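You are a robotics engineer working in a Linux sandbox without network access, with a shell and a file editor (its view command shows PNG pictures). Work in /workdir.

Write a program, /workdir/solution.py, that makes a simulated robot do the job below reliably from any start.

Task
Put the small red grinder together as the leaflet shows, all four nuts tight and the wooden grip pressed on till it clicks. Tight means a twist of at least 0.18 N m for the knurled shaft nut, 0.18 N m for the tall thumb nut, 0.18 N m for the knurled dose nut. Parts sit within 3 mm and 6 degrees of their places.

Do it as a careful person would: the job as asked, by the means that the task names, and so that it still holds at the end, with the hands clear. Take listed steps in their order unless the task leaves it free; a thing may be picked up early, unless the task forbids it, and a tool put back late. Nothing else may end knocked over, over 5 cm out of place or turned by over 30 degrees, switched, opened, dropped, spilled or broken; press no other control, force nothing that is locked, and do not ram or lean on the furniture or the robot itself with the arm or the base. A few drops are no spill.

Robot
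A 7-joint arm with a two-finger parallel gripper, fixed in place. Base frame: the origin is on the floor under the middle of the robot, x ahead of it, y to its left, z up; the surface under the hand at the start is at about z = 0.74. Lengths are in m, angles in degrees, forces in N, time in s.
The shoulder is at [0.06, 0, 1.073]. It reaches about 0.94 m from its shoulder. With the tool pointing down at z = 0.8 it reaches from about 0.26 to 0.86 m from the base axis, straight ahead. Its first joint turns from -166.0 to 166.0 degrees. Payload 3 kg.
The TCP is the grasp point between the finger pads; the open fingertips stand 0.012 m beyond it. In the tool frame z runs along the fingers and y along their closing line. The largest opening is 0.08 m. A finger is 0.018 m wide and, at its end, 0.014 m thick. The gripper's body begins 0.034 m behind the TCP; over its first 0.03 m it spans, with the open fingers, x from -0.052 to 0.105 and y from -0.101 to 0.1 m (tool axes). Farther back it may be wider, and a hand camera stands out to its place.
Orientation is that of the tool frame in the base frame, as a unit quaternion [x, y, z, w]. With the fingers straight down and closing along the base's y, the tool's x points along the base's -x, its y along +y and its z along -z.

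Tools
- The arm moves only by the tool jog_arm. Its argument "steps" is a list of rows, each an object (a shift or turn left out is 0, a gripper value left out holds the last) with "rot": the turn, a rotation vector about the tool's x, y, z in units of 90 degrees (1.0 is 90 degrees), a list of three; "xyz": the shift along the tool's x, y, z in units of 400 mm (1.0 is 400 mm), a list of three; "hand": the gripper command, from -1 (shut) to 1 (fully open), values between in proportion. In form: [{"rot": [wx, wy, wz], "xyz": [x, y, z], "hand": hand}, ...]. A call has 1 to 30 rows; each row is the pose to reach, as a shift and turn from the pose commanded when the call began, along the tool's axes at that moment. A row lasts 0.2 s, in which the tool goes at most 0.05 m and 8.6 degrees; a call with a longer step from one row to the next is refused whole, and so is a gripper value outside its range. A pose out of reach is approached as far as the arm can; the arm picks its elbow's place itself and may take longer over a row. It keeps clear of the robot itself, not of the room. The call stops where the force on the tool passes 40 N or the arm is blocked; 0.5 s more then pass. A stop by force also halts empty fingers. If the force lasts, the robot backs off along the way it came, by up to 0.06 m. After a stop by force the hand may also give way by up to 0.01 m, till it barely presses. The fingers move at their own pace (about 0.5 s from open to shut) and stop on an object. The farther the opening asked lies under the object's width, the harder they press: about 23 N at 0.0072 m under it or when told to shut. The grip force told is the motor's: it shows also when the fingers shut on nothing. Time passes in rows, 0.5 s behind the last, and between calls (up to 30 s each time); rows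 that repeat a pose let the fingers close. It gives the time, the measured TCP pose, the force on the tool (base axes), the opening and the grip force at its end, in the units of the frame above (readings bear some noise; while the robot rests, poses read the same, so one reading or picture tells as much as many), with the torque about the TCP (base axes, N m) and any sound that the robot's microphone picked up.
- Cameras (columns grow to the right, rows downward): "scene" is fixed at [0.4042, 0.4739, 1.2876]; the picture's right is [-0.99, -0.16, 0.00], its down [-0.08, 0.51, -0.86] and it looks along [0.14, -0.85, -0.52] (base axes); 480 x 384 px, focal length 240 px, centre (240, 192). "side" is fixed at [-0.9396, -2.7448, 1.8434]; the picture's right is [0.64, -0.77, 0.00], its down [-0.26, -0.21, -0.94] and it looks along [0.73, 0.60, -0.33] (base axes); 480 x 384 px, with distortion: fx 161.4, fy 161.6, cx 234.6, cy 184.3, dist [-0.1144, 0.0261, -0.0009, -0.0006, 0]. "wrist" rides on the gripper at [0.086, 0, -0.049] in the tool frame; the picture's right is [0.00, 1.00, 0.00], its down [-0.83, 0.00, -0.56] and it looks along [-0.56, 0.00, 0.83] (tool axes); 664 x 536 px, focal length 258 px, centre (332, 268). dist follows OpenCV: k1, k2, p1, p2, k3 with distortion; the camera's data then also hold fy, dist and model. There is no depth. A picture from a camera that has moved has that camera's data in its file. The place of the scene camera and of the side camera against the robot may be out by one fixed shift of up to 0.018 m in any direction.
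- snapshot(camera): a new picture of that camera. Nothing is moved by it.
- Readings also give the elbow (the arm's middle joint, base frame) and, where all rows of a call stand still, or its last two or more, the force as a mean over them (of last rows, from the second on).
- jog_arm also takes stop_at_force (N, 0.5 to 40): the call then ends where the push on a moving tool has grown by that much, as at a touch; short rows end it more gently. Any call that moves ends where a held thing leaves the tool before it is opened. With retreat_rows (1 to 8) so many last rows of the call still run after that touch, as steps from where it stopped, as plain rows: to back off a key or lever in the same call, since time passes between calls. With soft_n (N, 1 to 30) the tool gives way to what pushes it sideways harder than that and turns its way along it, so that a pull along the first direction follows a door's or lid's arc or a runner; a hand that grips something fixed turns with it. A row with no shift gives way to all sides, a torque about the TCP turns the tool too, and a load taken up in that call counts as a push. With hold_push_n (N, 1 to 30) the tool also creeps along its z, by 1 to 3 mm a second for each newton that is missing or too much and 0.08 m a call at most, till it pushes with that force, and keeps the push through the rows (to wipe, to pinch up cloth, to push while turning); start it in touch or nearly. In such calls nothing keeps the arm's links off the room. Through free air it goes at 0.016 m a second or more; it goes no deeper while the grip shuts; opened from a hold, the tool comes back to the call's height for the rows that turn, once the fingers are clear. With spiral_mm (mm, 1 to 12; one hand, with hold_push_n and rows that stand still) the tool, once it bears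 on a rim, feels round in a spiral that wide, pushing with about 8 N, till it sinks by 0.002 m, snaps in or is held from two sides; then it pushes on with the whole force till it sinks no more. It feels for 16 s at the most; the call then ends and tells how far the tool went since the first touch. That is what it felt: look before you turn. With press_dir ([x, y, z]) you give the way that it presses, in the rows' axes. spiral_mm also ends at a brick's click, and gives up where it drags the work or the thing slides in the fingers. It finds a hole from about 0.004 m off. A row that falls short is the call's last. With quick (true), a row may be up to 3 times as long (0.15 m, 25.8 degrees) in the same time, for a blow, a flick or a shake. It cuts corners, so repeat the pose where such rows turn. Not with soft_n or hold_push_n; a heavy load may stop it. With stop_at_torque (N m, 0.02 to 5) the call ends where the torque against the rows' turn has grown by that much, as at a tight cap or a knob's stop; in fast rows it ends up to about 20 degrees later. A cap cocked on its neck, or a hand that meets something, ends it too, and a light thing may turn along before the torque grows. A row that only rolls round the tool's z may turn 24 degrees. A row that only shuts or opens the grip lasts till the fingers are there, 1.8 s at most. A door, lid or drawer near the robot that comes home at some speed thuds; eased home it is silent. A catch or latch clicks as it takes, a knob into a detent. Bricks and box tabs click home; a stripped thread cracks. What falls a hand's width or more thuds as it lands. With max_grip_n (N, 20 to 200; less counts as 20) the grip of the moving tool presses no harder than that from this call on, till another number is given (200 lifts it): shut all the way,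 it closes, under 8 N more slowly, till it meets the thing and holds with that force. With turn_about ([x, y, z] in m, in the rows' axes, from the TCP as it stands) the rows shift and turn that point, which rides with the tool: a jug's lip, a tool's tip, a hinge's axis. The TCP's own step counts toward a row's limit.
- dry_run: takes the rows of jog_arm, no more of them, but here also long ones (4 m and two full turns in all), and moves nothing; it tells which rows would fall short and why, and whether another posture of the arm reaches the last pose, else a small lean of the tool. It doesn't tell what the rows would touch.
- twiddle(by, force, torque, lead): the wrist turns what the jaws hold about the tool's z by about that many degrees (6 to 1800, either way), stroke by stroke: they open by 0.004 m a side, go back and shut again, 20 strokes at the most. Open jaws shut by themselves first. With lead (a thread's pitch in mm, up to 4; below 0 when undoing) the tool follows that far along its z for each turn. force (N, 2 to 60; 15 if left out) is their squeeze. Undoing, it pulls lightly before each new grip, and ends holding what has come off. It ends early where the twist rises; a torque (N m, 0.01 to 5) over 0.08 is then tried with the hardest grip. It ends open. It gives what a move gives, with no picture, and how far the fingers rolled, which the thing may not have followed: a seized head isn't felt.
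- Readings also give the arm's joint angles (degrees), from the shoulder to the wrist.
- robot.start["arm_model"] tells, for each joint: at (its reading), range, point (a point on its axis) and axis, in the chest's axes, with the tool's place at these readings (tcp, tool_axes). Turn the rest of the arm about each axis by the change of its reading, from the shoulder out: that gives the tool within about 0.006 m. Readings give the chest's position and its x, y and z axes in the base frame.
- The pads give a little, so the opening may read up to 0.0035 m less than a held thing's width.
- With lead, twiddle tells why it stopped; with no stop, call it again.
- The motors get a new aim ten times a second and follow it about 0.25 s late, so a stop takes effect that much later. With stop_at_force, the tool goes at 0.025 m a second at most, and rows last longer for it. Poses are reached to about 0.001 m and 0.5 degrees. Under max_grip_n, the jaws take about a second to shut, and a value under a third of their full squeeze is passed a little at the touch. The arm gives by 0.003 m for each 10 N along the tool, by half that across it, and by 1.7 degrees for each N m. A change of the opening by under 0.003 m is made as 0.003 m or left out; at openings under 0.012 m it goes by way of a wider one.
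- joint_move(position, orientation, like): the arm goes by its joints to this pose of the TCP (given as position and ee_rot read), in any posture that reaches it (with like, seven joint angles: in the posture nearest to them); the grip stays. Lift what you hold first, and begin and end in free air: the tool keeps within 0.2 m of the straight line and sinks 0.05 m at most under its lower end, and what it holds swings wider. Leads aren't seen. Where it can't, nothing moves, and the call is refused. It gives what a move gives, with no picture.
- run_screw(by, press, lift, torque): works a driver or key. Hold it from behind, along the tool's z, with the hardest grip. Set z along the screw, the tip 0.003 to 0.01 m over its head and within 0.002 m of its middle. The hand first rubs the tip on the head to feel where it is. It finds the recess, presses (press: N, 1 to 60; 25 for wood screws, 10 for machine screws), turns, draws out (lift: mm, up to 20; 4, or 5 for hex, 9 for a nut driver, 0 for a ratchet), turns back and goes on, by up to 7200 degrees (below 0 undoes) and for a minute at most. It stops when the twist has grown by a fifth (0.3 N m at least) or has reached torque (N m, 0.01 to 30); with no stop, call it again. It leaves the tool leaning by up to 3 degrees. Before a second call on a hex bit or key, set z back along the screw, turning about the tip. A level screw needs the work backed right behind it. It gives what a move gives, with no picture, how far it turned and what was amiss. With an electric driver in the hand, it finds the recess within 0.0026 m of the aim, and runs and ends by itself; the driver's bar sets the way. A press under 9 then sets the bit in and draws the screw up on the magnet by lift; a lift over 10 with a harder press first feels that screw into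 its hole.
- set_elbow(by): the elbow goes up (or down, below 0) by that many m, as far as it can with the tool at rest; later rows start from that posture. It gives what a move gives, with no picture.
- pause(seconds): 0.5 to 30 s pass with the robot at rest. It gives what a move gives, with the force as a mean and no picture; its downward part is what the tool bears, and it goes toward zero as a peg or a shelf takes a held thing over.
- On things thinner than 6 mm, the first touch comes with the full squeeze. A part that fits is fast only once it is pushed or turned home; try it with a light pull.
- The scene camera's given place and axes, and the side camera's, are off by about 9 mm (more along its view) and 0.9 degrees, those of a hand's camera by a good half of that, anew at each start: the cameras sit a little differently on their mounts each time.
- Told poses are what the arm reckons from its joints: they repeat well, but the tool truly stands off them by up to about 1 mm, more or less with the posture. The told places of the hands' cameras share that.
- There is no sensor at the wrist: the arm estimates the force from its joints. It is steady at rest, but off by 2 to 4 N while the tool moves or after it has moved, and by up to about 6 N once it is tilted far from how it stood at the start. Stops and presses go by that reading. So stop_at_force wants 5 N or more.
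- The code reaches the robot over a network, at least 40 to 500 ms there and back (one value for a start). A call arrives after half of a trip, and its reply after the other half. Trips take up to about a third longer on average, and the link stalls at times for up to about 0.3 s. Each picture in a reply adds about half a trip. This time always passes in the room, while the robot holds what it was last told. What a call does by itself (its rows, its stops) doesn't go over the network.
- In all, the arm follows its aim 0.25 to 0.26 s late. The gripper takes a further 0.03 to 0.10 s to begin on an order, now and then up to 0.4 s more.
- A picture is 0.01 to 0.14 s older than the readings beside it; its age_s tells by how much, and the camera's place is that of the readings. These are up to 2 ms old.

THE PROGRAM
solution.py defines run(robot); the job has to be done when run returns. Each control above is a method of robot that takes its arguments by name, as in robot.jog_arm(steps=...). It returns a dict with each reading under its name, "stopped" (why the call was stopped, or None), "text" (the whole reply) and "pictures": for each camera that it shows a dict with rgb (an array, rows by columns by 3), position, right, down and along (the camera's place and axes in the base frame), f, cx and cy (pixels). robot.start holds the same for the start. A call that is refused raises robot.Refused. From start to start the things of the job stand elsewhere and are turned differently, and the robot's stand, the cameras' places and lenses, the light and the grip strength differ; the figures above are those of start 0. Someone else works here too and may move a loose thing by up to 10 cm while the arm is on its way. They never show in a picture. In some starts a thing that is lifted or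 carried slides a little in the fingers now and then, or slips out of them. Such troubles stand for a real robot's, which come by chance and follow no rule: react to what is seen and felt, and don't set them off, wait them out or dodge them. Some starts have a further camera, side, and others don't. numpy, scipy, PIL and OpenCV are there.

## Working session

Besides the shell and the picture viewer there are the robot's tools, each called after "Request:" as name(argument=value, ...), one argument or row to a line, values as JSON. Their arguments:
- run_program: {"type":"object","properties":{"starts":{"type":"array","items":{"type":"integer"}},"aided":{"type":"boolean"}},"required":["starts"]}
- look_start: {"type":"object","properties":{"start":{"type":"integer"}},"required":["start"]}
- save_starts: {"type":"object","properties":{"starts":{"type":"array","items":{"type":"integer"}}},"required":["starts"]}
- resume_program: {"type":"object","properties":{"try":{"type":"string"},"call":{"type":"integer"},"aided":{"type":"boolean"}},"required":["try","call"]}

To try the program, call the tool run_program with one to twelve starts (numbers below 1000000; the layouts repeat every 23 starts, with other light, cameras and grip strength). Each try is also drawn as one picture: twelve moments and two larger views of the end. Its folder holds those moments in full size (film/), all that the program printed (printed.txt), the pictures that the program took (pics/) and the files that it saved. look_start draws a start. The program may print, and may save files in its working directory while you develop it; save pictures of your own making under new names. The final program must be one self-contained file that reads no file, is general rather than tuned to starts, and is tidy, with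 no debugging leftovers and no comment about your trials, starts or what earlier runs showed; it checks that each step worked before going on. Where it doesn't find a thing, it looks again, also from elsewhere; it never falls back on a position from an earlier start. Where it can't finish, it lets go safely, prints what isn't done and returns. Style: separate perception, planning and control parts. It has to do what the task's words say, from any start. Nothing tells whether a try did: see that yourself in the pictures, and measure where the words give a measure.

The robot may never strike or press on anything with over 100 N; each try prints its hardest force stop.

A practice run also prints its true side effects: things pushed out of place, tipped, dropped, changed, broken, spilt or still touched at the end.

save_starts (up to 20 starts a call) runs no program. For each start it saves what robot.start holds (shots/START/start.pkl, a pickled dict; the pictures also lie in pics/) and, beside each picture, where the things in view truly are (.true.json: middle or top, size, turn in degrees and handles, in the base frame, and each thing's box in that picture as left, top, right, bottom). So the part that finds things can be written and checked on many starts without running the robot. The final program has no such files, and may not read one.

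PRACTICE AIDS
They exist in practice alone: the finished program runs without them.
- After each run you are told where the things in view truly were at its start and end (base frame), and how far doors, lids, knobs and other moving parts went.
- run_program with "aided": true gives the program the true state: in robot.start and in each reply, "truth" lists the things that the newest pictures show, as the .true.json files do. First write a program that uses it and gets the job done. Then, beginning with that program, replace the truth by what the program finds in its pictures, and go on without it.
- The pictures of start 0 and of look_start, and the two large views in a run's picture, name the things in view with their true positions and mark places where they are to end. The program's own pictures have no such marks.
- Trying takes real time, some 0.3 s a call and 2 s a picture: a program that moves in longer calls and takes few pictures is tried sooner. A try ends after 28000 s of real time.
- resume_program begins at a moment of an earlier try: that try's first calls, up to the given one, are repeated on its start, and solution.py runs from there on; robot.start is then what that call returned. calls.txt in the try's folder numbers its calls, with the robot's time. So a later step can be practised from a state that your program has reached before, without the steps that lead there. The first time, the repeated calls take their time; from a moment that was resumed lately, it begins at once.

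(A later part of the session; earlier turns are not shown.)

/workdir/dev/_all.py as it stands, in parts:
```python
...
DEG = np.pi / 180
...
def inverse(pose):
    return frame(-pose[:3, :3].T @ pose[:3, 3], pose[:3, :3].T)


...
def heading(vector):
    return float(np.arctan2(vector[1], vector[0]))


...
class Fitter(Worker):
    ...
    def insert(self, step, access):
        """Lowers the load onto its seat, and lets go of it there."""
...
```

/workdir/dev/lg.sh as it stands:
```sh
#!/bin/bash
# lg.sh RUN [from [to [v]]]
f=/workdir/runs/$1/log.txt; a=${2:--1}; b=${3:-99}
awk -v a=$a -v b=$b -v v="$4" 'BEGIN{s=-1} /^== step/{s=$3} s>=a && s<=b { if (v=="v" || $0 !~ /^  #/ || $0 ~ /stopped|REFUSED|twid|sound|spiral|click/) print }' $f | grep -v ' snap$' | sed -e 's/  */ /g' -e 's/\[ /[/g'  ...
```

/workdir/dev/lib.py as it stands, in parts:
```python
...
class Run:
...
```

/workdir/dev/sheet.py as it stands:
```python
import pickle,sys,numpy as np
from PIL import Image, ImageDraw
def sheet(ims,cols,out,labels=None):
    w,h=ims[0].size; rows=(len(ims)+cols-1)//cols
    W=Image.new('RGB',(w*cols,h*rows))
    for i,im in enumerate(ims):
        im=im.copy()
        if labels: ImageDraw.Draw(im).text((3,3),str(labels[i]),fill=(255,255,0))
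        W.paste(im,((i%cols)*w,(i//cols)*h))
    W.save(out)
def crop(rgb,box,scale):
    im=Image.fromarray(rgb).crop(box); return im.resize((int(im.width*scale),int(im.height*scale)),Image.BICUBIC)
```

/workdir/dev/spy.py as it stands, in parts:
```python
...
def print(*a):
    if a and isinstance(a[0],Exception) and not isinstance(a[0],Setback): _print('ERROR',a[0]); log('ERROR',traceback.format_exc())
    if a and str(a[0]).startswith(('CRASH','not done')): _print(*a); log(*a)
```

```bash
cd /workdir && W=230 dev/lg.sh 018_start101 18 18 v | head -120
```

```text
== step 18 grounds tray (call 848)
 #849 [9] t2319 [37.9 223.9 209.1] l24 F[0.4 -0.5 1.1] o29.4 g0 q[30 -6 -27 142 7 66 -160]
 #850 [2] t2320 [38.1 224. 149.1] l24 F[-0.4 1.7 1.4] o29.4 g0 q[30 3 -27 144 12 57 -165]
 #853 [20] t2326 [171.7 151.3 166.3] l24 F[1.4 1.1 0.2] o29.4 g0 q[38 -17 -11 162 -9 59 -5]
 confirm grounds tray True s1.21 n2 d[0.6 3. 0.7] r[-0.1 0.5 -0.6] TRUTH off[-0.3 1.6 1.3] tilt0 yaw0
 plan 2s grounds tray ASIDE 4.4 [c3.0 lean29 w2 o16 t1 at[177.5 161.1 6.7] q[12 12 2 167 10 30 3]] -> [c1.0 lean30 w2 o16 t0 at[-52. 244. 7.8] q[-2 30 0 126 -1 53 -1]]
 #856 [7] t2332 [-22. 261. 198.2] l12 F[0.3 0.3 1.1] o29.4 g0 q[26 -1 -23 140 -10 52 -29]
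 #859 [8] t2336 [171.9 148.3 167.] l24 F[2.6 1.1 0.6] o29.4 g0 q[39 -17 -11 162 -8 59 -5]
 #862 [20] t2343 [36.8 220.6 149.3] l24 F[0.2 -1. 2.] o29.4 g0 q[32 3 -27 143 12 57 -165]
 #865 [1] h15 t2346 [36.4 220.4 149.2] l24 F[0.3 -0.6 1.7] o15.5 g0 q[32 3 -27 143 12 57 -165]
 #866 [27] t2352 [215.3 210.8 56.3] l29 F[-0.6 1.1 0.2] o15.5 g0 q[32 2 -18 169 9 38 3]
 confirm grounds tray True s1.20 n3 d[0. 0. -0.] r[0. -0. -0.] TRUTH off[-0.2 1.8 1.4] tilt0 yaw0
 #869 [1] t2355 [214.5 209.7 48.] l29 F[0.1 0.5 0.6] o15.5 g0 q[32 4 -18 169 12 36 2]
 #870 [10, 6.0] t2357 [214.7 210.1 19.5] l29 F[-0.3 -0.2 1.6] o15.5 g0 q[37 13 -19 167 21 32 -5]
 #871 [1] h0 t2358 [214.6 210.1 19.7] l29 F[-0.6 -0.7 2.3] o2.4 g45 q[37 13 -19 167 22 32 -5]
 grip grounds tray s0.84 n527 o2.4 d[-0.4 -0. -0.5] r[0.3 0. 0.2] TRUTH off[1.5 0.5 1.1] tilt0 yaw1
 #874 [7, 12] t2362 [215.1 210.3 44.5] l29 F[0.7 -0.3 0.4] o2.4 g45 q[38 6 -22 168 14 36 1]
 #875 [11] t2366 [-12.5 291.9 55.6] l30 F[0.8 1.1 -0.5] o2.4 g45 q[25 28 -26 127 14 58 -13]
 #876 set_[0.01] t2367 [-12.3 292.1 55.7] l30 F[0.4 1.3 0.1] o2.4 g45 q[19 27 -21 127 10 58 -10]
 #877 [3, 8] t2368 [-12.9 292.4 45.4] l30 F[0.6 1.3 0.5] o2.4 g45 q[19 29 -21 127 11 57 -11]
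 track s0.81 TRUTH off[1.2 -0. -0.2] tilt1 yaw-1
 #880 [14, 5] t2374 [-13.5 292.9 20.3] l29 F[2. 0.9 1.5] o2.4 g46 q[18 32 -20 126 12 53 -11] stopped in row 14 (force)
 #881 [1] h15 t2375 [-13. 291.9 20.2] l30 F[1.8 1.3 1.4] o15.3 g0 q[18 32 -20 126 12 54 -11]
 #882 [8, 12] t2377 [-13.6 292.1 50.5] l30 F[2.1 0.4 0.3] o15.3 g0 q[19 28 -21 127 10 57 -10]
 #883 [12] t2380 [-32.6 252.2 166.7] l13 F[-1. 2.6 1.7] o15.3 g0 q[23 4 -18 139 -8 48 -30]
 #886 [21] t2387 [-105.3 250.7 159.7] l0 F[-0.4 -0.2 2.] o15.3 g0 q[7 11 -4 133 1 36 -178]
 plan 1s grounds tray direct 3.2 [c0.2 lean4 w2 o16 t1 at[-51.5 243.7 7.2] q[-2 30 -1 130 -1 24 -182]] -> [c2.9 lean5 w2 o16S t0 at[176. 0. 23.8] q[72 16 -14 160 -11 2 69]]
 #889 [1] h15 t2390 [-105.5 250.8 159.5] l0 F[-0.5 -0.4 2.2] o15.3 g0 q[7 11 -4 133 1 36 -178]
 #890 [2] t2392 [-91.3 292. 133.5] l4 F[0. -0.4 2.8] o15.3 g0 q[7 14 -9 132 3 38 -185]
 #891 [16, 8] t2396 [-92. 292.7 54.1] l4 F[0. 1.1 1.] o15.3 g0 q[5 25 -7 131 5 28 -186]
 confirm grounds tray True s1.00 n3 d[0.8 0.1 0.2] r[-0. -0.5 0.1] TRUTH off[-0.7 -0.8 -0.1] tilt0 yaw-1
 #894 [1] t2398 [-91.2 292.6 45.9] l4 F[-0.5 2.5 0.8] o15.3 g0 q[4 26 -6 131 6 27 -187]
 #895 [9, 6.0] t2401 [-92. 294.2 19.6] l4 F[0.1 0.4 1.5] o15.3 g0 q[3 30 -5 130 6 24 -188]
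 #896 [1] h0 t2402 [-91.9 294.1 19.8] l4 F[0.1 0.4 1.4] o2.0 g45 q[3 30 -5 130 6 24 -188]
 grip grounds tray s0.78 n549 o2.0 d[-0.2 0.8 -0.] r[0. -0.1 -0.] TRUTH off[-0. -1.2 -0.2] tilt0 yaw0
 #899 [7, 12] t2406 [-91.4 293.7 44.8] l4 F[-0.5 2.4 -0.4] o2.0 g45 q[5 26 -7 131 7 27 -188]
 #900 [30] t2413 [148.7 -112.2 320.] l4 F[-0.5 0.5 1.2] o2.0 g45 q[20 -17 35 136 6 58 17]
 #901 [5] t2415 [244.8 -153.3 218.4] l5 F[0.4 0.6 0.9] o2.0 g45 q[18 -11 52 146 6 40 64]
 #902 [30, 8] t2421 [244.2 -152.1 73.5] l5 F[-0.6 -0.4 1.1] o2.0 g45 q[26 20 37 144 -44 23 102]
 #903 [2, 8] t2422 [244.7 -151.8 63.8] l5 F[-0.8 1.3 0.6] o2.0 g46 q[28 22 35 144 -47 23 104]
 posture [28 22 35 144 -47 23 104] planned [72 16 -14 160 -11 2 69] crowding [0. 0.]
 track s0.82 TRUTH off[1.7 1.5 0.1] tilt1 yaw180
 #906 [1] t2426 [244.3 -151.8 72.3] l5 F[-1.4 2. -0.3] o2.0 g45 q[26 20 36 144 -44 23 102]
 #907 [11, 6.0] t2428 [244.8 -152.2 50.9] l5 F[0.4 1.6 0.] o2.0 g45 q[30 24 32 142 -50 22 106]
 #908 [30, 6.0] t2435 [245.3 -91.6 50.4] l5 F[-1.3 0.5 0.5] o2.0 g45 q[27 18 30 152 -53 16 106]
 #909 [23, 6.0] t2440 [245.2 -47. 51.8] l5 F[1.3 1.2 0.7] o2.0 g45 q[25 13 27 158 -56 12 106]
 #910 [8, 6.0] t2443 [244.8 -47.2 36.3] l5 F[-1.2 0.3 5.7] o2.2 g46 q[28 17 22 156 -64 12 113]
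 #911 [2, 6.0] t2444 [245. -48.3 35.] l5 F[-0.2 -1.7 5.8] o2.4 g44 q[29 17 22 156 -65 11 113]
 #912 [15, 6.0] t2448 [217.3 -47.9 35.7] l5 F[-1.4 -0.9 3.6] o2.4 g45 q[26 18 21 154 -63 11 108]
 #913 [2, 6.0] t2449 [217.5 -47.9 35.2] l5 F[0.2 0.6 3.8] o2.4 g46 q[26 18 21 154 -64 11 108] stopped in row 2 (force)
 #914 [1] h15 t2450 [217.4 -47.7 35.2] l5 F[0.8 -0.1 1.4] o15.5 g0 q[26 18 21 154 -64 11 108]
 #915 [8, 12] t2452 [217.1 -47.5 63.7] l5 F[0. 1.1 -0.5] o15.5 g0 q[19 12 30 158 -49 12 96]
 #916 [10] t2455 [212.3 -39.3 175.8] l1 F[-1.1 0.1 0.8] o15.5 g0 q[20 -18 40 161 22 35 81]
 #917 set_[0.01] t2456 [212.1 -39.2 176.3] l1 F[-0.7 0.8 1.7] o15.5 g0 q[25 -17 35 161 18 34 84]
 #920 [30] t2465 [178.1 -106.7 186.] l15 F[-0.3 1.7 0.7] o15.5 g0 q[32 3 27 137 -3 55 -102]
 #921 [14] t2469 [149.7 -108.2 181.] l23 F[-0.5 0.5 0.1] o15.5 g0 q[27 11 31 128 -16 66 -191]
 #922 [2] t2470 [149.8 -108.1 141.] l24 F[-1.5 -0.6 2.7] o15.5 g0 q[28 17 30 128 -19 62 -188]
 body d[-0.8 -1.3 -0.2] r[0. -0.1 -0.1]
 inspect grounds tray s0.79 d[2.8 3.3 2.7] r[1.8 1.2 0.8] TRUTH off[-1.4 -1.4 1.5] tilt5 yaw179
 #925 [29] t2479 [78.6 194.8 321.1] l24 F[-0.4 2.1 0.9] o15.5 g0 q[-3 -28 4 148 24 74 -128]
 #926 [4] t2481 [78.4 194.9 209.2] l24 F[-1.8 0.6 0.] o15.5 g0 q[-1 -17 5 156 28 56 -135]
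 body d[0.6 -1.5 0.3] r[0.1 0. -0.1]
 inspect grounds tray s0.81 d[1.1 4.3 3.6] r[3.6 1.5 0.8] TRUTH off[0.1 -2.1 0.6] tilt5 yaw179
 SETBACK the grounds tray does not sit right
 #929 [27] t2490 [151.2 -103.5 323.5] l24 F[-1.8 0.7 1.2] o15.5 g0 q[31 -2 27 119 -8 85 -199]
 #930 [6] t2492 [151.9 -103.8 143.4] l24 F[-0.5 0.9 0.8] o15.5 g0 q[32 15 26 129 -18 62 -189]
 #933 [30] t2501 [191.6 -15.3 249.4] l14 F[0.8 2.7 1.1] o15.5 g0 q[19 -21 32 148 11 65 -46]
 #934 [10] t2504 [215.5 11.2 243.1] l12 F[0.4 -0.7 1.7] o15.5 g0 q[12 -33 38 156 27 65 9]
 #935 set_[0.02] t2505 [216.6 11.1 243.5] l12 F[-0.7 0.1 1.4] o15.5 g0 q[31 -28 19 157 16 61 18]
 #936 [1] t2506 [216.4 11.3 232.] l12 F[-0.1 1.3 1.3] o15.5 g0 q[31 -27 19 158 17 59 18]
 body d[-0.2 -1.5 -0.3] r[-0. -0.2 -0.1]
 inspect grounds tray s0.80 d[-0. -0.3 -0.1] r[-0.2 -1. -0.5] TRUTH off[0.3 -1.8 0.8] tilt5 yaw179
 plan 1s grounds tray direct 4.2 [c1.2 lean6 w2 o16 t3 at[177.2 3.5 27.2] q[71 16 -14 158 -22 7 78]] -> [c2.9 lean5 w2 o16S t0 at[176. 0. 23.8] q[72 16 -14 160 -11 2 69]]
 #939 [1] h15 t2510 [216.5 11.3 232.2] l12 F[-0.1 1.3 1.3] o15.5 g0 q[31 -27 19 158 17 59 18]
 #940 [8] t2512 [218.6 -45.5 78.1] l6 F[-1.1 -0.6 2.5] o15.5 g0 q[21 7 33 159 -36 18 87]
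 posture [21 7 33 159 -36 18 87] planned [71 16 -14 158 -22 7 78] crowding [0. 0.]
 body d[-1.4 -0.8 -0.5] r[0.1 -0.1 0.1]
 inspect grounds tray s0.73 d[-1.1 -1.3 0.4] r[-0.4 0.7 1.] TRUTH off[1.3 -0.6 0.3] tilt5 yaw179
 body d[-0.3 -1.4 -0.3] r[-0. -0.1 -0.1]
 inspect grounds tray s0.77 d[0.5 -0. 0.5] r[0.3 -0.7 -0.8] TRUTH off[0.9 -0.5 -0.2] tilt5 yaw179
 confirm grounds tray True s1.00 n3 d[-0.5 0. 0.5] r[-0.3 0.7 -0.8] TRUTH off[0.9 -0.5 -0.2] tilt5 yaw179
 #943 [1] t2516 [217.4 -47.2 69.8] l6 F[-0.4 0.7 1.5] o15.5 g0 q[22 10 30 158 -41 17 90]
 #944 [12, 6.0] t2519 [217.8 -46.5 36.5] l6 F[-0.9 0.7 2.1] o15.5 g0 q[28 17 22 154 -56 15 103]
 #945 [1] h0 t2520 [217.8 -46.4 36.6] l6 F[-0.9 0.4 2.3] o2.0 g45 q[28 17 22 154 -56 15 102]
 grip grounds tray s0.76 n556 o2.0 d[-0.1 0.8 -0.2] r[0.5 0.3 -0.] TRUTH off[1.1 1.2 -0.4] tilt5 yaw180
 #948 [7, 12] t2524 [218. -46.6 58.9] l5 F[-0.6 1.6 -4.1] o2.2 g45 q[23 12 28 157 -44 16 92]
 #949 [30, 12] t2531 [218.8 -46.8 207.3] l6 F[1. -0.1 1.4] o2.4 g46 q[31 -22 32 160 8 40 53]
 #950 [7, 12] t2533 [218.1 -46.5 240.7] l6 F[0. 0.1 2.] o2.4 g45 q[32 -26 30 157 9 47 51]
 #951 [7] t2536 [244.9 -152.1 220.2] l5 F[-1. -0.1 0.2] o2.4 g45 q[30 -10 40 146 3 38 67]
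 #952 [30, 8] t2541 [245.6 -152.1 118.] l5 F[-1.5 0.3 1.4] o2.4 g45 q[29 10 37 147 -26 26 89] stopped in row 23 (force)
 #953 [11, 8] t2542 [245.6 -152.4 118.5] l6 F[-2.3 2. 2.7] o2.4 g45 q[29 10 37 147 -26 26 89] stopped in row 2 (force)
 SETBACK the arm was stopped on its way
 #956 [28] t2552 [-45.3 290.9 198.5] l5 F[-0.1 -0.1 2.] o2.4 g45 q[19 -1 -22 140 4 45 -142] heard: thud, thud, thud
 #957 [30, 8] t2557 [-44.8 289.3 96.6] l6 F[0.5 1.3 1.7] o2.4 g45 q[16 14 -18 141 16 31 -151] stopped in row 23 (force)
 #958 [11, 8] t2558 [-45. 289.8 94.8] l6 F[0.9 2. 0.7] o2.4 g45 q[16 14 -18 141 16 30 -151] stopped in row 3 (force)
 SETBACK the arm was stopped on its way
 #960 [16] t2564 [-59.9 451.6 170.] l0 F[0.1 -0.8 0.8] o2.0 g45 q[32 14 -52 134 17 39 -63]
 posture [32 14 -52 134 17 39 -63] planned [-21 31 0 132 0 17 -51] crowding [0. 0.]
 #961 [30, 5] t2570 [-59.6 452. 110.] l0 F[-0.8 0. 1.6] o2.0 g44 q[24 22 -42 134 28 32 -71]
 #962 [30, 5] t2576 [-60.7 452.4 66.6] l0 F[1.3 0. 0.8] o2.0 g45 q[18 28 -35 132 35 28 -75] stopped in row 25 (force)
 #963 [26, 5] t2578 [-60. 451.8 65.1] l0 F[1.9 -0.9 1.7] o2.0 g45 q[18 28 -35 132 36 28 -76] stopped in row 4 (force)
 #964 [1] h16 t2579 [-60. 451.7 64.8] l0 F[1.7 -0.9 2.2] o16.0 g0 q[18 29 -35 132 35 28 -75]
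 #965 [17, 12] t2583 [-60.3 451.3 132.] l0 F[0.2 0.4 0.8] o16.0 g0 q[25 19 -44 134 23 34 -66]
 #966 [12] t2586 [36.1 518.6 317.6] l1 F[-2.1 0. 2.3] o16.0 g0 q[21 -23 -51 136 -20 61 -37]
 #967 set_[0.01] t2587 [35.7 518.8 317.5] l1 F[-0.5 -0.3 2.4] o16.0 g0 q[5 -17 -36 136 -12 60 -44]
 #970 [18] t2594 [-231.5 579.5 318.1] l0 F[-0.8 1.5 2.] o16.0 g0 q[-10 35 -22 73 12 74 -171]
 #973 [30] t2602 [-171.9 354.6 319.] l1 F[-0.2 -0.4 -0.2] o16.0 g0 q[45 16 -57 109 16 64 47]
 #974 [5] t2604 [-150.2 317.5 318.1] l0 F[0.2 0.1 -0.2] o16.0 g0 q[59 10 -66 115 11 61 88]
 posture [59 10 -66 115 11 61 88] planned [-4 4 0 115 0 60 96] crowding [0. 0.]
 search 0.5 0s found [] missing ['grounds tray']
 match s1.08 (array([-105.2, 480.3, 7.3]), 't177', 'TRUTH off[-1.2 0.5 0.7] tilt0 yaw209')
 match s1.08 (array([-105.3, 480.3, 7.2]), 't177', 'TRUTH off[-1.1 0.5 0.8] tilt0 yaw209')
 suspects grounds tray 16s ['[-105 480 7]t177']
 #977 [12] t2625 [-47.8 451.7 173.5] l0 F[1.2 0.8 1.4] o16.0 g0 q[31 11 -52 136 14 38 -11]
 posture [31 11 -52 136 14 38 -11] planned [-21 6 0 136 0 37 -1] crowding [0. 0.]
 #980 [15] t2631 [-87.4 542.7 173.8] l0 F[-0.8 -0.4 1.7] o16.0 g0 q[5 20 -34 121 16 44 -118]
 #983 [15] t2637 [-169.2 487.2 174.6] l0 F[-1. -0.7 0.8] o16.0 g0 q[-7 25 -14 110 8 46 -204]
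 match s1.08 (array([-105.6, 480.1, 6.3]), 't1', 'TRUTH off[-0.8 0.7 1.7] tilt0 yaw209')
 search 0.3 0s found [] missing []
 #986 [3] t2643 [-153.4 503.7 157.6] l0 F[0.9 0.2 2.6] o16.0 g0 q[-6 26 -16 112 10 44 -188]
```

```bash
cd /workdir && W=200 dev/lg.sh 018_start97 15 15 v | awk '/plan 1s/{n++} n==1||n==4' | head -50; grep -B8 -A3 'stopped on its way' runs/018_start101/log.txt | head -16 | cut -c1-230
```

```text
 plan 1s hopper direct 3.2 [c2.2 lean30 w3 o16B t60 at[-36.1 -125.5 42.1] q[57 68 4 47 13 90 26]] -> [c1.0 lean30 w3 o16 t0 at[0. -0. 233.] q[57 0 0 139 18 12 -24]]
 #856 [1] h16 t2129 [-0.6 -167. 194.] l0 F[1.5 0. 0.4] o16.0 g0 q[83 23 -18 109 9 48 60]
 #857 [24, 12] t2136 [-0.2 -166.9 286.4] l0 F[2.2 0.6 -1.3] o16.0 g0 q[83 16 -18 105 6 60 62]
 SETBACK there is no free way
 #858 [29] t2143 [-86. -99.2 193.2] l0 F[-0.3 0.2 1.7] o16.0 g0 q[52 33 8 93 -5 55 -139]
 #861 [30] t2152 [-39.4 -139.5 212.9] l10 F[1.9 2.1 1.] o16.0 g0 q[74 27 -15 100 20 57 34]
 #862 [5] t2153 [-31.5 -145.8 212.9] l12 F[2.8 0.6 1.8] o16.0 g0 q[79 27 -21 101 25 58 66]
 #863 [1] t2154 [-31.2 -147.1 202.] l12 F[0.3 0.3 1.] o16.0 g0 q[79 28 -20 101 26 57 66]
 confirm hopper True s0.83 n2 d[-1.2 0.9 4.5] r[-1. 1.9 -0.9] TRUTH off[0.1 -0.2 -3.] tilt60 yaw180
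 plan 1s hopper direct 3.2 [c2.2 lean30 w3 o16B t60 at[-35.9 -125.6 42.5] q[57 69 4 47 14 90 27]] -> [c1.0 lean30 w3 o16 t0 at[0. -0. 233.] q[57 0 0 139 18 12 -24]]
 #885 [1] h16 t2213 [-0.6 -166.9 194.1] l0 F[1.3 1. 0.8] o16.0 g0 q[93 25 -28 109 16 49 56]
 #886 [9] t2215 [-87.8 -150. 134.6] l33 F[2. 1.6 2.3] o16.0 g0 q[59 76 -9 23 25 110 28] out of reach, approached as far as the arm can: row 8 (row 8: the arm is stretched; short by 0.003 m and 1.0 deg
 SETBACK the arm was stopped on its way
 #887 [27] t2222 [-84.6 -99.2 194.5] l1 F[1.3 0.6 0.6] o16.0 g0 q[51 33 10 92 -7 56 -138]
 #890 [29] t2230 [-1.4 -167.3 194.2] l1 F[1.8 0.5 1.3] o16.0 g0 q[85 23 -20 110 10 48 60]
  #1 jog_[9] t3 [   1.5  497.2 1123.9] l0 F[ 0.5 -0.2  0.2] o80.1 g0 q[ 65 -12  29 122   6  68  32]
  #3 snap
  #4 jog_[12] t10 [-209.6  443.7 1124.4] l0 F[-0.9 -0.5 -0.8] o80.1 g0 q[163  -9 -40 118  -6  69  -4] out of reach, approached as far as the arm can: row 11 (row 11: the arm would meet the robot's body; short by 0.011 m and 3.0 de
 SETBACK the arm was stopped on its way
  #5 jog_[19] t14 [ 381.1  307.7 1122.3] l0 F[0.1 1.3 1.5] o80.1 g0 q[101 -32 -49 131 -24  73   4]
  #6 set_[0.03] t16 [ 381.3  307.5 1123.1] l0 F[0.1 0.3 0.5] o80.1 g0 q[ 74 -22 -27 132 -11  69  -7]
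  #8 snap
--
  #947 snap
 grip grounds tray s0.76 n556 o2.0 d[-0.1  0.8 -0.2] r[ 0.5  0.3 -0. ] TRUTH off[ 1.1  1.2 -0.4] tilt5 yaw180
  #948 jog_[7, 12] t2524 [218.  -46.6  58.9] l5 F[-0.6  1.6 -4.1] o2.2 g45 q[ 23  12  28 157 -44  16  92]
  #949 jog_[30, 12] t2531 [218.8 -46.8 207.3] l6 F[ 1.  -0.1  1.4] o2.4 g46 q[ 31 -22  32 160   8  40  53]
  #950 jog_[7, 12] t2533 [218.1 -46.5 240.7] l6 F[0.  0.1 2. ] o2.4 g45 q[ 32 -26  30 157   9  47  51]
  #951 jog_[7] t2536 [ 244.9 -152.1  220.2] l5 F[-1.  -0.1  0.2] o2.4 g45 q[ 30 -10  40 146   3  38  67]
  #952 jog_[30, 8] t2541 [ 245.6 -152.1  118. ] l5 F[-1.5  0.3  1.4] o2.4 g45 q[ 29  10  37 147 -26  26  89] stopped in row 23: the force on the tool changed by as much as was asked; the commanded pose now lies on the row's line, 
  #953 jog_[11, 8] t2542 [ 245.6 -152.4  118.5] l6 F[-2.3  2.   2.7] o2.4 g45 q[ 29  10  37 147 -26  26  89] stopped in row 2: the force on the tool changed by as much as was asked; the commanded pose now lies on the row's line, a
```

```bash
cd /workdir && W=200 dev/lg.sh 018_start92 1 4 | head -90
```

```text
== step 1 burr ring (call 114)
 confirm wooden grip True s0.90 n2 d[-3.2 0.3 -1.] r[0.5 0.6 0.1] TRUTH off[-1. -1.9 0.4] tilt84 yaw-261
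 confirm spring True s0.44 n2 d[1.3 1.9 -3.3] r[-0.4 0.9 -2.2] TRUTH off[0.3 -0.5 -0.1] tilt90 yaw-294
 plan 1s burr ring direct 2.6 [c0.5 lean0 w50 o63 t0 at[262.2 -343.2 4.7] q[15 34 0 125 0 22 -85]] -> [c0.8 lean0 w50 o63 t0 at[0. -0. 157.5] q[-32 13 0 128 0 39 -26]]
 confirm burr ring True s0.97 n3 d[0. -0.3 0.3] r[-0.1 0.2 0.] TRUTH off[-0.3 -0.2 -0.3] tilt0 yaw-179
 #128 [8, 6.0] t228 [262.5 -343.3 23.] l1 F[-1.2 0.1 0.3] o62.9 g0 q[-1 34 14 124 -19 25 -72] stopped in row 7 (force)
 #129 [3, 6.0] t229 [262.4 -343.5 22.7] l1 F[-1.8 0.9 0.5] o62.9 g0 q[-2 34 14 125 -19 24 -72] stopped in row 3 (force)
 SETBACK something is in the way to the burr ring
 plan 1s burr ring direct 2.8 [c0.7 lean1 w50 o63 t1 at[262. -343.3 4.5] q[14 34 0 125 1 23 94]] -> [c0.8 lean0 w50 o63 t0 at[0. -0. 157.5] q[-32 13 0 128 0 39 -26]]
 confirm burr ring True s0.89 n3 d[-0.1 0.3 0.3] r[0.1 -0.2 -0.] TRUTH off[0.4 -0.4 -0.5] tilt0 yaw-179
 #144 [8, 6.0] t255 [262.5 -343.6 22.4] l0 F[-2.9 0.5 0.6] o62.9 g0 q[16 33 -1 126 1 22 94] stopped in row 8 (force)
 #145 [3, 6.0] t256 [262.3 -343.7 22.2] l0 F[-2.8 -0.4 -1.] o62.9 g0 q[16 33 -1 126 1 22 94] stopped in row 3 (force)
 SETBACK something is in the way to the burr ring
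 plan 2s burr ring direct 5.0 [c2.0 lean10 w50 o63 t0 at[261.9 -343. 4.7] q[24 33 -9 129 -12 11 -122]] -> [c1.7 lean10 w50 o63 t0 at[0. -0. 161.5] q[-30 17 -1 120 -5 53 -21]]
 confirm burr ring True s0.85 n3 d[0.4 -0.4 0.6] r[-0. -0.3 -0.] TRUTH off[0.2 -0.5 -0.7] tilt0 yaw-179
 grip burr ring s0.46 n480 o48.0 d[-0. 0.2 -0.1] r[-0. -0. -0.] TRUTH off[0. -0.3 0.2] tilt0 yaw-179
 track s0.73 SLID d[-1.1 -0. 3.5] r[0.3 -1.7 0.] TRUTH off[0.4 0.7 -0.] tilt2 yaw-335
 track s0.85 TRUTH off[0.1 0.4 0.4] tilt1 yaw-335
 body d[0.2 -1.3 -0.] r[-0.2 -0.2 0.1]
 inspect burr ring s0.62 d[0. -0.3 -0.1] r[0.7 -0.3 -0.] TRUTH off[-0.5 -0.8 -0.4] tilt0 yaw-335
== step 2 shaft nut (call 183)
 confirm shaft nut True s1.14 n2 d[0.4 3.5 0.1] r[-0.2 0.1 -0.] TRUTH off[-0.3 -0. 0.] tilt0 yaw-172
 confirm spring False s0.29 n2 d[0. 0. 0.] r[0. 0. 0.] TRUTH off[1.3 -3. 3.5] tilt90 yaw-88
 search 0.5 0s found ['spring[-29 -127 7]'] missing []
 SETBACK something is not where it was
 search 0.3 0s found [] missing []
 confirm spring True s0.45 n2 d[-0.1 -0.2 0.2] r[-4.9 4.6 0.5] TRUTH off[-1.4 2.1 1.1] tilt90 yaw-88
 plan 0s shaft nut direct 1.5 [c1.3 lean15 w30 o43 t0 at[-156. -214. 6.7] q[-13 66 -5 62 -13 52 -87]] -> [c0.3 lean15 w30 o43 t0 at[0. -0. 176.] q[-27 16 -2 120 -14 55 -44]]
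 confirm shaft nut True s1.12 n3 d[0. 0.1 -0.2] r[0.2 -0.2 0.] TRUTH off[-0.2 0.1 -0.2] tilt0 yaw-172
 grip shaft nut s0.73 n377 o27.4 d[0.1 0.2 0.2] r[-0. 0.1 -0.] TRUTH off[-0.3 -0. -0.] tilt0 yaw-165
 track s0.69 TRUTH off[-0.2 0.1 -0.5] tilt1 yaw-221
 #215 [6, 6.0] t379 [-0.9 -1.9 185.8] l15 F[-0.8 0.3 -1.1] o27.4 g32 q[-27 16 -2 119 -14 55 -44] stopped in row 6 (force)
 inspect shaft nut s0.69 d[-0. 0.2 -0.2] r[0.6 -0. 0.] TRUTH off[-0.4 -1.2 0.2] tilt0 yaw-222
 #227 twid[1800, 20, 0.3, np.float64(1.25)] t458 [-0.7 -0.9 184.8] l0 F[-1.4 -1. -2.1] o44.4 g0 q[-7 13 -25 127 8 42 98] fingers rolled: 1050.0 strokes: 7
 #228 twid[1800, 20, 0.3, np.float64(1.25)] t519 [-0.4 -1.2 182.4] l0 F[-1.1 0.2 -1.4] o44.4 g0 q[-6 13 -26 127 9 41 98] fingers rolled: 900.0 strokes: 6
 #229 twid[1800, 20, 0.3, np.float64(1.25)] t552 [-0.5 -0.8 181.8] l0 F[-0.5 0. -1.] o43.2 g0 q[-24 12 -8 127 3 41 -60] fingers rolled: 184.0 strokes: 4 stopped: the twist at the wrist rose to the tor
 body d[-0.2 -1.4 0.1] r[-0.2 -0.1 0.1]
 inspect shaft nut s0.66 d[0.3 0.2 -0.2] r[0.6 -0.3 -0.] TRUTH off[-0.8 -1.3 0.2] tilt0 yaw-215
== step 3 spring (call 236)
 plan 1s spring direct 9.1 [c0.6 lean15 w14 o27 t90 at[187.5 -389.3 6.7] q[8 40 3 119 3 6 -12]] -> [c7.1 lean75 w14 o27 t0 at[0. 54. 156.] q[-57 52 6 77 34 117 31]]
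 confirm spring True s0.67 n3 d[-1.6 -0.6 0.9] r[-0.2 0.6 0.2] TRUTH off[0.2 1.2 1.] tilt90 yaw-294
 #250 [10, 6.0] t591 [190.6 -383.5 18.9] l14 F[-2.1 -0.5 0.3] o27.1 g0 q[7 40 4 119 0 8 -9] stopped in row 10 (force)
 #251 [2, 6.0] t592 [190.9 -383.6 18.9] l14 F[-2. 0. 0.2] o27.1 g0 q[7 40 4 119 0 8 -9] stopped in row 2 (force)
 SETBACK something is in the way to the spring
 plan 1s spring direct 9.1 [c0.5 lean13 w14 o27 t88 at[188.1 -388.8 6.2] q[9 40 2 118 2 9 -189]] -> [c7.2 lean75 w14 o27 t0 at[0. 54. 156.] q[-57 52 6 77 34 117 -149]]
 confirm spring True s0.68 n3 d[1.3 0.5 2.4] r[0.2 -0.6 -0.1] TRUTH off[0.2 0.2 1.] tilt90 yaw-294
 #267 [10, 6.0] t622 [190.4 -381.6 19.3] l16 F[-3.1 -0.2 0.4] o27.1 g0 q[-7 41 13 118 -34 8 -164] stopped in row 10 (force)
 #268 [2, 6.0] t624 [190.2 -381.7 19.3] l16 F[-1.8 -0.2 -1.] o27.1 g0 q[-7 41 13 118 -34 8 -164] stopped in row 2 (force)
 SETBACK something is in the way to the spring
 plan 1s spring direct 10.5 [c2.0 lean25 w14 o27 t92 at[187.8 -389. 6.3] q[12 54 -1 80 -3 70 -6]] -> [c6.5 lean68 w14 o27 t0 at[0. 54. 156.] q[-55 47 5 82 31 110 -150]]
 confirm spring True s0.73 n3 d[-0.8 -0.2 2.5] r[-0.1 0.2 0.3] TRUTH off[0.2 0.7 1.5] tilt90 yaw-294
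 grip spring s0.43 n342 o12.2 d[-0. 0.3 -0.1] r[0. -0. -0.] TRUTH off[-0.1 0.9 1.4] tilt90 yaw-294
 track s0.58 TRUTH off[-1. 0.8 -0.8] tilt5 yaw-174
 body d[1.2 1.1 -0.] r[0.4 -0.5 0.5]
 #294 [25, 6.0] t669 [-8.6 60.6 208.2] l68 F[-3.8 1.6 0.] o12.2 g31 q[-57 44 8 82 31 113 -147] stopped in row 5 (force)
 #295 [23, 6.0] t670 [-8.6 60.7 208.2] l68 F[-3.8 0.7 1.] o12.2 g31 q[-57 44 8 82 31 113 -147] stopped in row 3 (force)
 #296 [3, 8, 4] t675 [-9.1 58.8 191.9] l68 F[-3.8 1.1 -0.2] o12.2 g31 q[-57 46 8 81 31 112 -147] the tool went since the first touch: [0.0018, 0.0009, -0.0162] stopped in row 3: it sank and bears agai
 #297 [15, 6.0] t676 [-9. 58.8 191.7] l68 F[-4. 0.5 -0.8] o12.2 g31 q[-57 46 8 81 30 112 -147] stopped in row 3 (force)
 body d[-0.6 -1.4 0.3] r[-0.2 -0.2 0.1]
 inspect spring s0.55 d[0.2 -0.9 -0.2] r[0.1 0.2 0.] TRUTH off[-1.4 -0.5 0.2] tilt0 yaw-160
== step 4 spring (call 307)
 confirm spring True s0.71 n2 d[-1.9 -2.4 -0.5] r[-0.6 0.6 -2.] TRUTH off[-0.6 -0.9 1.8] tilt90 yaw-88
 plan 3s hopper ASIDE 0.0 [c0.0 lean0 w3 o16 t0 at[-107.6 -85. 48.9] q[-22 41 0 96 0 44 8]] -> [c0.0 lean0 w3 o16 t0 at[36. 500. 49.] q[-79 26 0 122 0 32 -49]]
 confirm small lid True s0.88 n1 d[3.2 0.2 0.4] r[-0.3 -0.1 0.] TRUTH off[-0.1 2.4 -0.6] tilt0 yaw-331
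 confirm hopper True s0.84 n3 d[0.1 -0.1 -0.] r[0. -0.1 -0.] TRUTH off[-0.1 0. 0.6] tilt0 yaw-357
 grip hopper s0.59 n299 o3.8 d[0.1 0.6 -0.1] r[-0.1 -0.2 -0.] TRUTH off[-0.3 -1.1 0.5] tilt0 yaw-357
 track s0.68 SLID d[0.1 0.3 0.5] r[-0.2 0.1 0.2] TRUTH off[-0.3 -0.5 0.5] tilt0 yaw-357
 #338 [14, 5] t758 [50. 449.3 90.3] l0 F[-1.8 0.4 -0.6] o3.8 g31 q[-76 26 -3 122 2 31 -51] stopped in row 14 (force)
 plan 15s spring ASIDE 10.7 [c6.9 lean1 w14 o27 t89 at[-29.6 -124.4 6.1] q[-20 41 0 109 1 30 114]] -> [c1.6 lean10 w14 o27 t90 at[-32. 256. 6.5] q[-60 39 2 111 6 39 116]]
 confirm large lid True s1.04 n1 d[2.6 -2.6 -0.1] r[-0.3 -0.3 0.] TRUTH off[0.5 -1.6 1.5] tilt0 yaw-86
 confirm spring True s0.77 n3 d[0.1 0.3 0.1] r[0.3 -0.3 -0.9] TRUTH off[-0.3 -0.8 1.7] tilt90 yaw-88
 grip spring s0.20 n221 o12.5 d[0.1 -0. 0.2] r[0. -0. -0.] TRUTH off[-0.1 -0.7 1.9] tilt90 yaw-88
 track s0.44 TRUTH off[-0.5 -0.2 2.1] tilt86 yaw-136
 confirm grounds tray True s0.92 n2 d[4.1 -3.7 -0.3] r[-1.1 0.1 0.5] TRUTH off[-2.1 2.2 1.2] tilt0 yaw-356
 confirm doser glass True s0.85 n2 d[-1.2 3. -0.1] r[0.2 0.2 3.5] TRUTH off[-3.7 -3. 0.3] tilt0 yaw-119
 plan 2s spring direct 8.9 [c0.5 lean19 w14 o27 t94 at[-34.2 257.2 7.] q[-79 38 19 124 27 13 -90]] -> [c7.0 lean75 w14 o27 t0 at[-0. -54. 156.] q[-10 63 -6 56 -31 127 -33]]
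 confirm spring True s0.78 n3 d[-1.6 -0.2 1.] r[0. 0.7 0.6] TRUTH off[-0. -0.1 0.2] tilt90 yaw-135
 grip spring s0.46 n415 o12.5 d[-0.2 0.2 -0.3] r[0. -0. 0.] TRUTH off[0. -0. -0.1] tilt90 yaw-135
 #397 [20] t889 [-28.8 261.3 108.4] l14 F[-0.3 -0.1 -1.7] o0.0 g22 q[-70 23 11 127 19 24 -77] stopped in row 3: the held thing left the tool; the commanded pose is now the measured one
 SETBACK the spring has slipped
 search 0.5 0s found [] missing ['spring']
 match s0.51 (array([-26.6, 266.7, 5.2]), 't83', 'TRUTH off[-0. 0.6 1.8] tilt90 yaw-157')
 match s0.52 (array([-26.7, 267.1, 5.9]), 't90', 'TRUTH off[0. 0.2 1.1] tilt90 yaw-157')
 match s0.30 (array([-31.8, 266.8, 11.4]), 't134', 'TRUTH off[5.2 0.4 -4.4] tilt90 yaw-157')
 suspects spring 4s ['[-27 267 6]t90']
 match s0.57 (array([-26.1, 266.8, 6.6]), 't94', 'TRUTH off[-0.6 0.4 0.4] tilt90 yaw-157')
 search 0.3 0s found [] missing []
 plan 1s spring direct 7.4 [c1.1 lean31 w14 o27 t83 at[-26.1 266.6 7.3] q[-52 48 -4 94 -13 67 -22]] -> [c4.9 lean52 w14 o27 t0 at[-0. -54. 156.] q[-19 50 -2 69 -12 112 -195]]
 confirm spring True s0.57 n1 d[0.5 -0.7 -3.8] r[-1.8 -3.7 0.4] TRUTH off[0.1 0.5 2.6] tilt90 yaw-157
 confirm spring True s0.62 n3 d[-0.5 0.1 2.9] r[0.1 0.3 1.2] TRUTH off[-0.4 0.4 -0.2] tilt90 yaw-157
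```

```bash
cd /workdir && python3 - <<'E'
import sys; sys.path.insert(0,'dev')
from lib import *
for d in sorted(glob.glob('runs/01[58]_start*')):
    r=Run(os.path.basename(d)); S=r.states[0]['things']; inv=inverse(r.body)
    print(d[5:],[(n,((inv@p)[:3,3]*1000).round().astype(int).tolist(),round(heading((inv@p)[:3,0])/DEG)) for n,p,l in S if n in('rack','ring stand')],r.states[0]['missing'])
E
W=200 dev/lg.sh 018_start100 3 3 | head -24;  W=200 dev/lg.sh 018_start93 13 13 | head -14;  W=200 dev/lg.sh 018_start95 13 13 | head -24
```

```text
015_start23 [('rack', [210, -270, -1], 0), ('ring stand', [-30, -200, 0], 0)] []
015_start25 [('rack', [212, -268, 0], 180), ('ring stand', [-27, -201, 2], 180)] []
015_start27 [('rack', [209, -271, 0], -180), ('ring stand', [-30, -200, 0], 180)] []
015_start28 [('rack', [211, -268, -2], -180), ('ring stand', [-29, -199, 0], -179)] []
015_start29 [('rack', [208, -269, -2], 180), ('ring stand', [-31, -201, -1], 180)] []
015_start30 [('rack', [208, -270, 0], -2), ('ring stand', [-31, -200, 0], -1)] []
015_start31 [('rack', [208, -270, 1], -180), ('ring stand', [-33, -200, 0], 180)] []
015_start32 [('rack', [212, -269, 0], -180), ('ring stand', [-29, -201, -1], -180)] []
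015_start33 [('rack', [214, -267, 0], 180), ('ring stand', [-30, -200, -1], 180)] []
015_start34 [('rack', [210, -249, 0], 180), ('ring stand', [-30, -200, 0], -180)] []
018_start100 [('rack', [210, -270, -1], -180), ('ring stand', [-31, -200, 0], 155)] []
018_start101 [('rack', [209, -270, 0], 180), ('ring stand', [-34, -199, -1], 180)] []
018_start102 [('rack', [210, -270, 0], 180), ('ring stand', [-30, -200, 0], -180)] []
018_start103 [('rack', [210, -270, -1], 180), ('ring stand', [-30, -200, 0], 180)] []
018_start92 [('rack', [213, -247, 0], 0), ('ring stand', [-30, -200, 0], 0)] []
018_start93 [('rack', [211, -270, 0], -180), ('ring stand', [-30, -200, 0], -180)] []
018_start94 [('rack', [211, -269, 0], -180), ('ring stand', [-29, -201, 0], 180)] []
018_start95 [('rack', [209, -269, 1], 180), ('ring stand', [-31, -200, -1], 180)] []
018_start96 [('rack', [211, -270, 0], -180), ('ring stand', [-30, -200, 0], 180)] []
018_start97 [('rack', [210, -270, -1], -180), ('ring stand', [-30, -200, 0], 158)] []
018_start98 [('ring stand', [-28, -199, 1], -2), ('rack', [211, -246, 0], -4)] []
018_start99 [('rack', [210, -270, -1], -180), ('ring stand', [-31, -200, 0], 179)] []
== step 3 spring (call 163)
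 confirm hopper True s0.68 n2 d[-1.6 -2.4 2.] r[-0.4 -0.5 -0.] TRUTH off[-0.1 -1.6 -1.1] tilt4 yaw79
 plan 5s hopper ASIDE 0.0 [c0.0 lean3 w3 o16 t3 at[-63. -146.2 51.1] q[66 37 1 101 3 44 -26]] -> [c0.0 lean0 w3 o16 t0 at[192. -500. 49.] q[103 35 0 106 0 39 -47]]
 confirm hopper True s0.93 n2 d[-2.3 3.1 0.8] r[1.5 1.2 0.] TRUTH off[0.3 0.6 -1.8] tilt4 yaw79
 confirm hopper True s0.83 n3 d[-1.4 -0.8 0.8] r[-0. 0.6 0.] TRUTH off[0.1 1.3 -1.9] tilt4 yaw79
 SETBACK the hopper is not where it was
 confirm hopper True s0.71 n2 d[0.3 -3.5 -0.6] r[-1.6 -0.5 0.] TRUTH off[-1.5 -0.1 -1.3] tilt4 yaw79
 plan 6s hopper ASIDE 0.0 [c0.0 lean5 w3 o16 t5 at[-61.5 -147.7 51.3] q[65 37 1 100 4 45 -27]] -> [c0.0 lean0 w3 o16 t0 at[192. -500. 49.] q[103 35 0 106 0 39 -47]]
 confirm hopper True s0.84 n3 d[-1.5 -0.9 1.1] r[-0.2 0.6 0.] TRUTH off[-0.1 1. -1.8] tilt4 yaw79
 SETBACK the hopper is not where it was
 confirm hopper True s0.72 n2 d[0.7 -3.1 -0.7] r[-1.4 -0.8 0.] TRUTH off[-1.3 -0.3 -1.2] tilt4 yaw79
 plan 6s hopper ASIDE 0.0 [c0.0 lean5 w3 o16 t5 at[-61.7 -147.5 51.2] q[65 37 1 100 4 45 -27]] -> [c0.0 lean0 w3 o16 t0 at[192. -500. 49.] q[103 35 0 106 0 39 -47]]
 confirm hopper True s0.80 n1 d[1.5 3.1 -0.5] r[1.2 -0.6 -0.] TRUTH off[1.1 1. -1.3] tilt4 yaw79
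 confirm hopper True s0.81 n3 d[-1.6 -0.8 1.1] r[-0. 0.7 0.] TRUTH off[-0.1 1.2 -2.3] tilt4 yaw79
 SETBACK the hopper is not where it was
 confirm hopper True s0.75 n2 d[0.9 -3.1 -1.3] r[-1.5 -0.9 0.] TRUTH off[-1.4 -0.2 -1.1] tilt4 yaw79
 plan 6s hopper ASIDE 0.0 [c0.0 lean5 w3 o16 t5 at[-61.6 -147.7 51.1] q[65 37 1 100 4 45 -27]] -> [c0.0 lean0 w3 o16 t0 at[192. -500. 49.] q[103 35 0 106 0 39 -47]]
 confirm hopper True s0.79 n1 d[1.9 2.5 -0.7] r[1.1 -0.7 -0.] TRUTH off[0.8 0.8 -1.1] tilt4 yaw79
 confirm hopper True s0.85 n3 d[-1. -0.8 0.7] r[-0.2 0.3 0.] TRUTH off[-0.1 0.8 -1.8] tilt4 yaw79
 grip hopper s0.59 n325 o4.2 d[0.6 0.2 0.9] r[0.1 0.8 -0.] TRUTH off[0.1 1. -1.] tilt4 yaw79
 track s0.65 SLID d[0.1 0.3 0.6] r[-0.4 0.1 0.4] TRUTH off[0.2 -0.3 -0.9] tilt0 yaw139
 plan 2s spring direct 1.7 [c0.0 lean0 w14 o27 t0 at[-159.3 -130.6 11.] q[60 64 0 62 0 53 -20]] -> [c0.8 lean0 w14 o27 t0 at[0. 54. 156.] q[46 18 0 120 0 42 -49]]
 confirm spring True s0.62 n1 d[0.6 2. -2.5] r[0.2 0. -0.] TRUTH off[2. 0.9 2.5] tilt0 yaw-125
 confirm spring True s0.79 n3 d[-0.5 -1.8 2.6] r[0.1 0.1 -0.] TRUTH off[0.4 -0.1 -0.1] tilt0 yaw-125
== step 13 wooden grip (call 697)
 posture [50 71 43 45 -52 70 -118] planned [69 63 -2 48 -7 61 -129] crowding [0. 0.]
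 plan 3s wooden grip ASIDE 0.8 [c0.2 lean10 w24 o37 t84 at[-127. -291.6 11.5] q[66 73 0 49 1 47 -89]] -> [c0.1 lean8 w24 o37 t90 at[92. -340. 12.2] q[73 45 3 101 8 37 -111]]
 confirm wooden grip True s0.93 n3 d[0.6 -0.2 0.7] r[-0.1 -0.1 -0.1] 
 grip wooden grip s0.68 n287 o22.0 d[-0.1 -0.2 -0.] r[0. 0. 0.1] 
 track s0.91 
 plan 0s wooden grip direct 6.0 [c1.3 lean32 w24 o37 t92 at[92.2 -342.9 11.2] q[64 52 8 88 27 57 48]] -> [c4.2 lean60 w24 o37 t0 at[112. 90. 112.] q[14 35 7 107 43 83 -148]]
 confirm wooden grip True s0.95 n3 d[0.4 0.1 -1.2] r[0. -2.4 -0.1] 
 SETBACK the wooden grip is not where it was
 plan 0s wooden grip direct 4.6 [c1.7 lean37 w24 o37 t82 at[93. -343.5 11.5] q[62 53 10 88 31 59 47]] -> [c2.4 lean45 w24 o37 t0 at[112. 90. 112.] q[19 28 6 114 38 69 -144]]
 confirm wooden grip True s0.91 n3 d[-0.1 0.1 0.3] r[-0. 0.4 0.] 
 grip wooden grip s0.57 n314 o22.2 d[0. -0.1 -0.] r[0. -0. -0.] 
 track s0.75 SLID d[-0.4 -0.2 -0.2] r[0.3 -0.5 0.] 
 inspect wooden grip s0.69 d[-0.2 0.1 -2.1] r[0.3 0.2 -0.] 
== step 13 wooden grip (call 667)
 plan 1s wooden grip direct 10.2 [c1.7 lean12 w24 o33 t81 at[83.2 -443. 11.5] q[56 79 -3 35 -9 70 -190]] -> [c8.0 lean75 w24 o37 t0 at[112. 90. 112.] q[-21 27 7 132 69 79 22]]
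 confirm wooden grip True s0.88 n3 d[0.4 1. 0.7] r[0.5 -0.2 0.1] 
 SETBACK something is in the way to the wooden grip
 plan 4s wooden grip ASIDE 0.2 [c0.1 lean7 w24 o37 t83 at[83.3 -443. 10.8] q[51 66 1 62 2 44 -21]] -> [c0.1 lean0 w24 o37 t90 at[92. -260. 12.2] q[42 44 0 103 0 33 42]]
 confirm wooden grip True s0.88 n3 d[-0.3 -1.1 1.3] r[-0.8 0.3 0.1] 
 grip wooden grip s0.71 n466 o22.1 d[-0. -0.3 0.1] r[-0. 0.1 0.1] 
 track s0.86 
 #717 [14, 5] t1940 [82.8 -260.3 15.8] l0 F[1.4 1.1 3.1] o22.1 g39 q[57 46 -16 102 20 34 29] stopped in row 14 (force)
 confirm wooden grip True s0.43 n2 d[-2.1 5.1 -1.] r[-0.5 2.3 -5.4] 
 plan 1s wooden grip direct 8.4 [c0.8 lean25 w24 o37 t92 at[94.2 -263.4 10.5] q[34 53 4 83 14 63 34]] -> [c7.2 lean68 w24 o37 t0 at[112. 90. 112.] q[-15 17 5 144 90 64 -159]]
 confirm wooden grip True s0.95 n1 d[0.4 -0.3 -3.9] r[-1. -13.6 8.4] 
 confirm wooden grip True s0.80 n3 d[-0.3 0. 0.8] r[0. -0.8 0.] 
 SETBACK the wooden grip is not where it was
 plan 0s wooden grip direct 5.7 [c0.8 lean25 w24 o37 t85 at[95. -266.5 11.] q[36 55 3 79 11 68 -151]] -> [c4.4 lean60 w24 o37 t0 at[112. 90. 112.] q[-15 22 6 131 58 70 28]]
 confirm wooden grip True s0.77 n3 d[1.4 0.1 0.6] r[0. -0.3 0.1] 
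 grip wooden grip s0.40 n215 o22.3 d[0. -0.2 0.1] r[-0. -0. -0.] 
 track s0.64 
 body d[0.5 0.6 -1.1] r[-0.1 0.1 -0.3]
 inspect wooden grip s0.60 d[-0.5 1.2 -1.4] r[1.5 -0.2 0.] 
 #766 [15, 6.0] t2037 [111.8 89.7 141.2] l0 F[2.5 1.4 2.9] o0.0 g29 q[17 5 -6 145 0 30 -50] stopped in row 15 (force)
 #767 [3, 6.0] t2039 [111.5 90.1 141.2] l0 F[2.4 2. 1.1] o0.0 g29 q[16 5 -6 145 1 30 -51] stopped in row 3 (force)
 #768 [30, 30] t2045 [111.5 90.7 140.2] l0 F[3.4 1.3 4.5] o0.0 g29 q[16 5 -6 145 1 29 -51] heard: snap stopped in row 29 (force)
 inspect wooden grip s0.64 d[0.1 0.2 1.8] r[1.1 -0.2 0.] 
```

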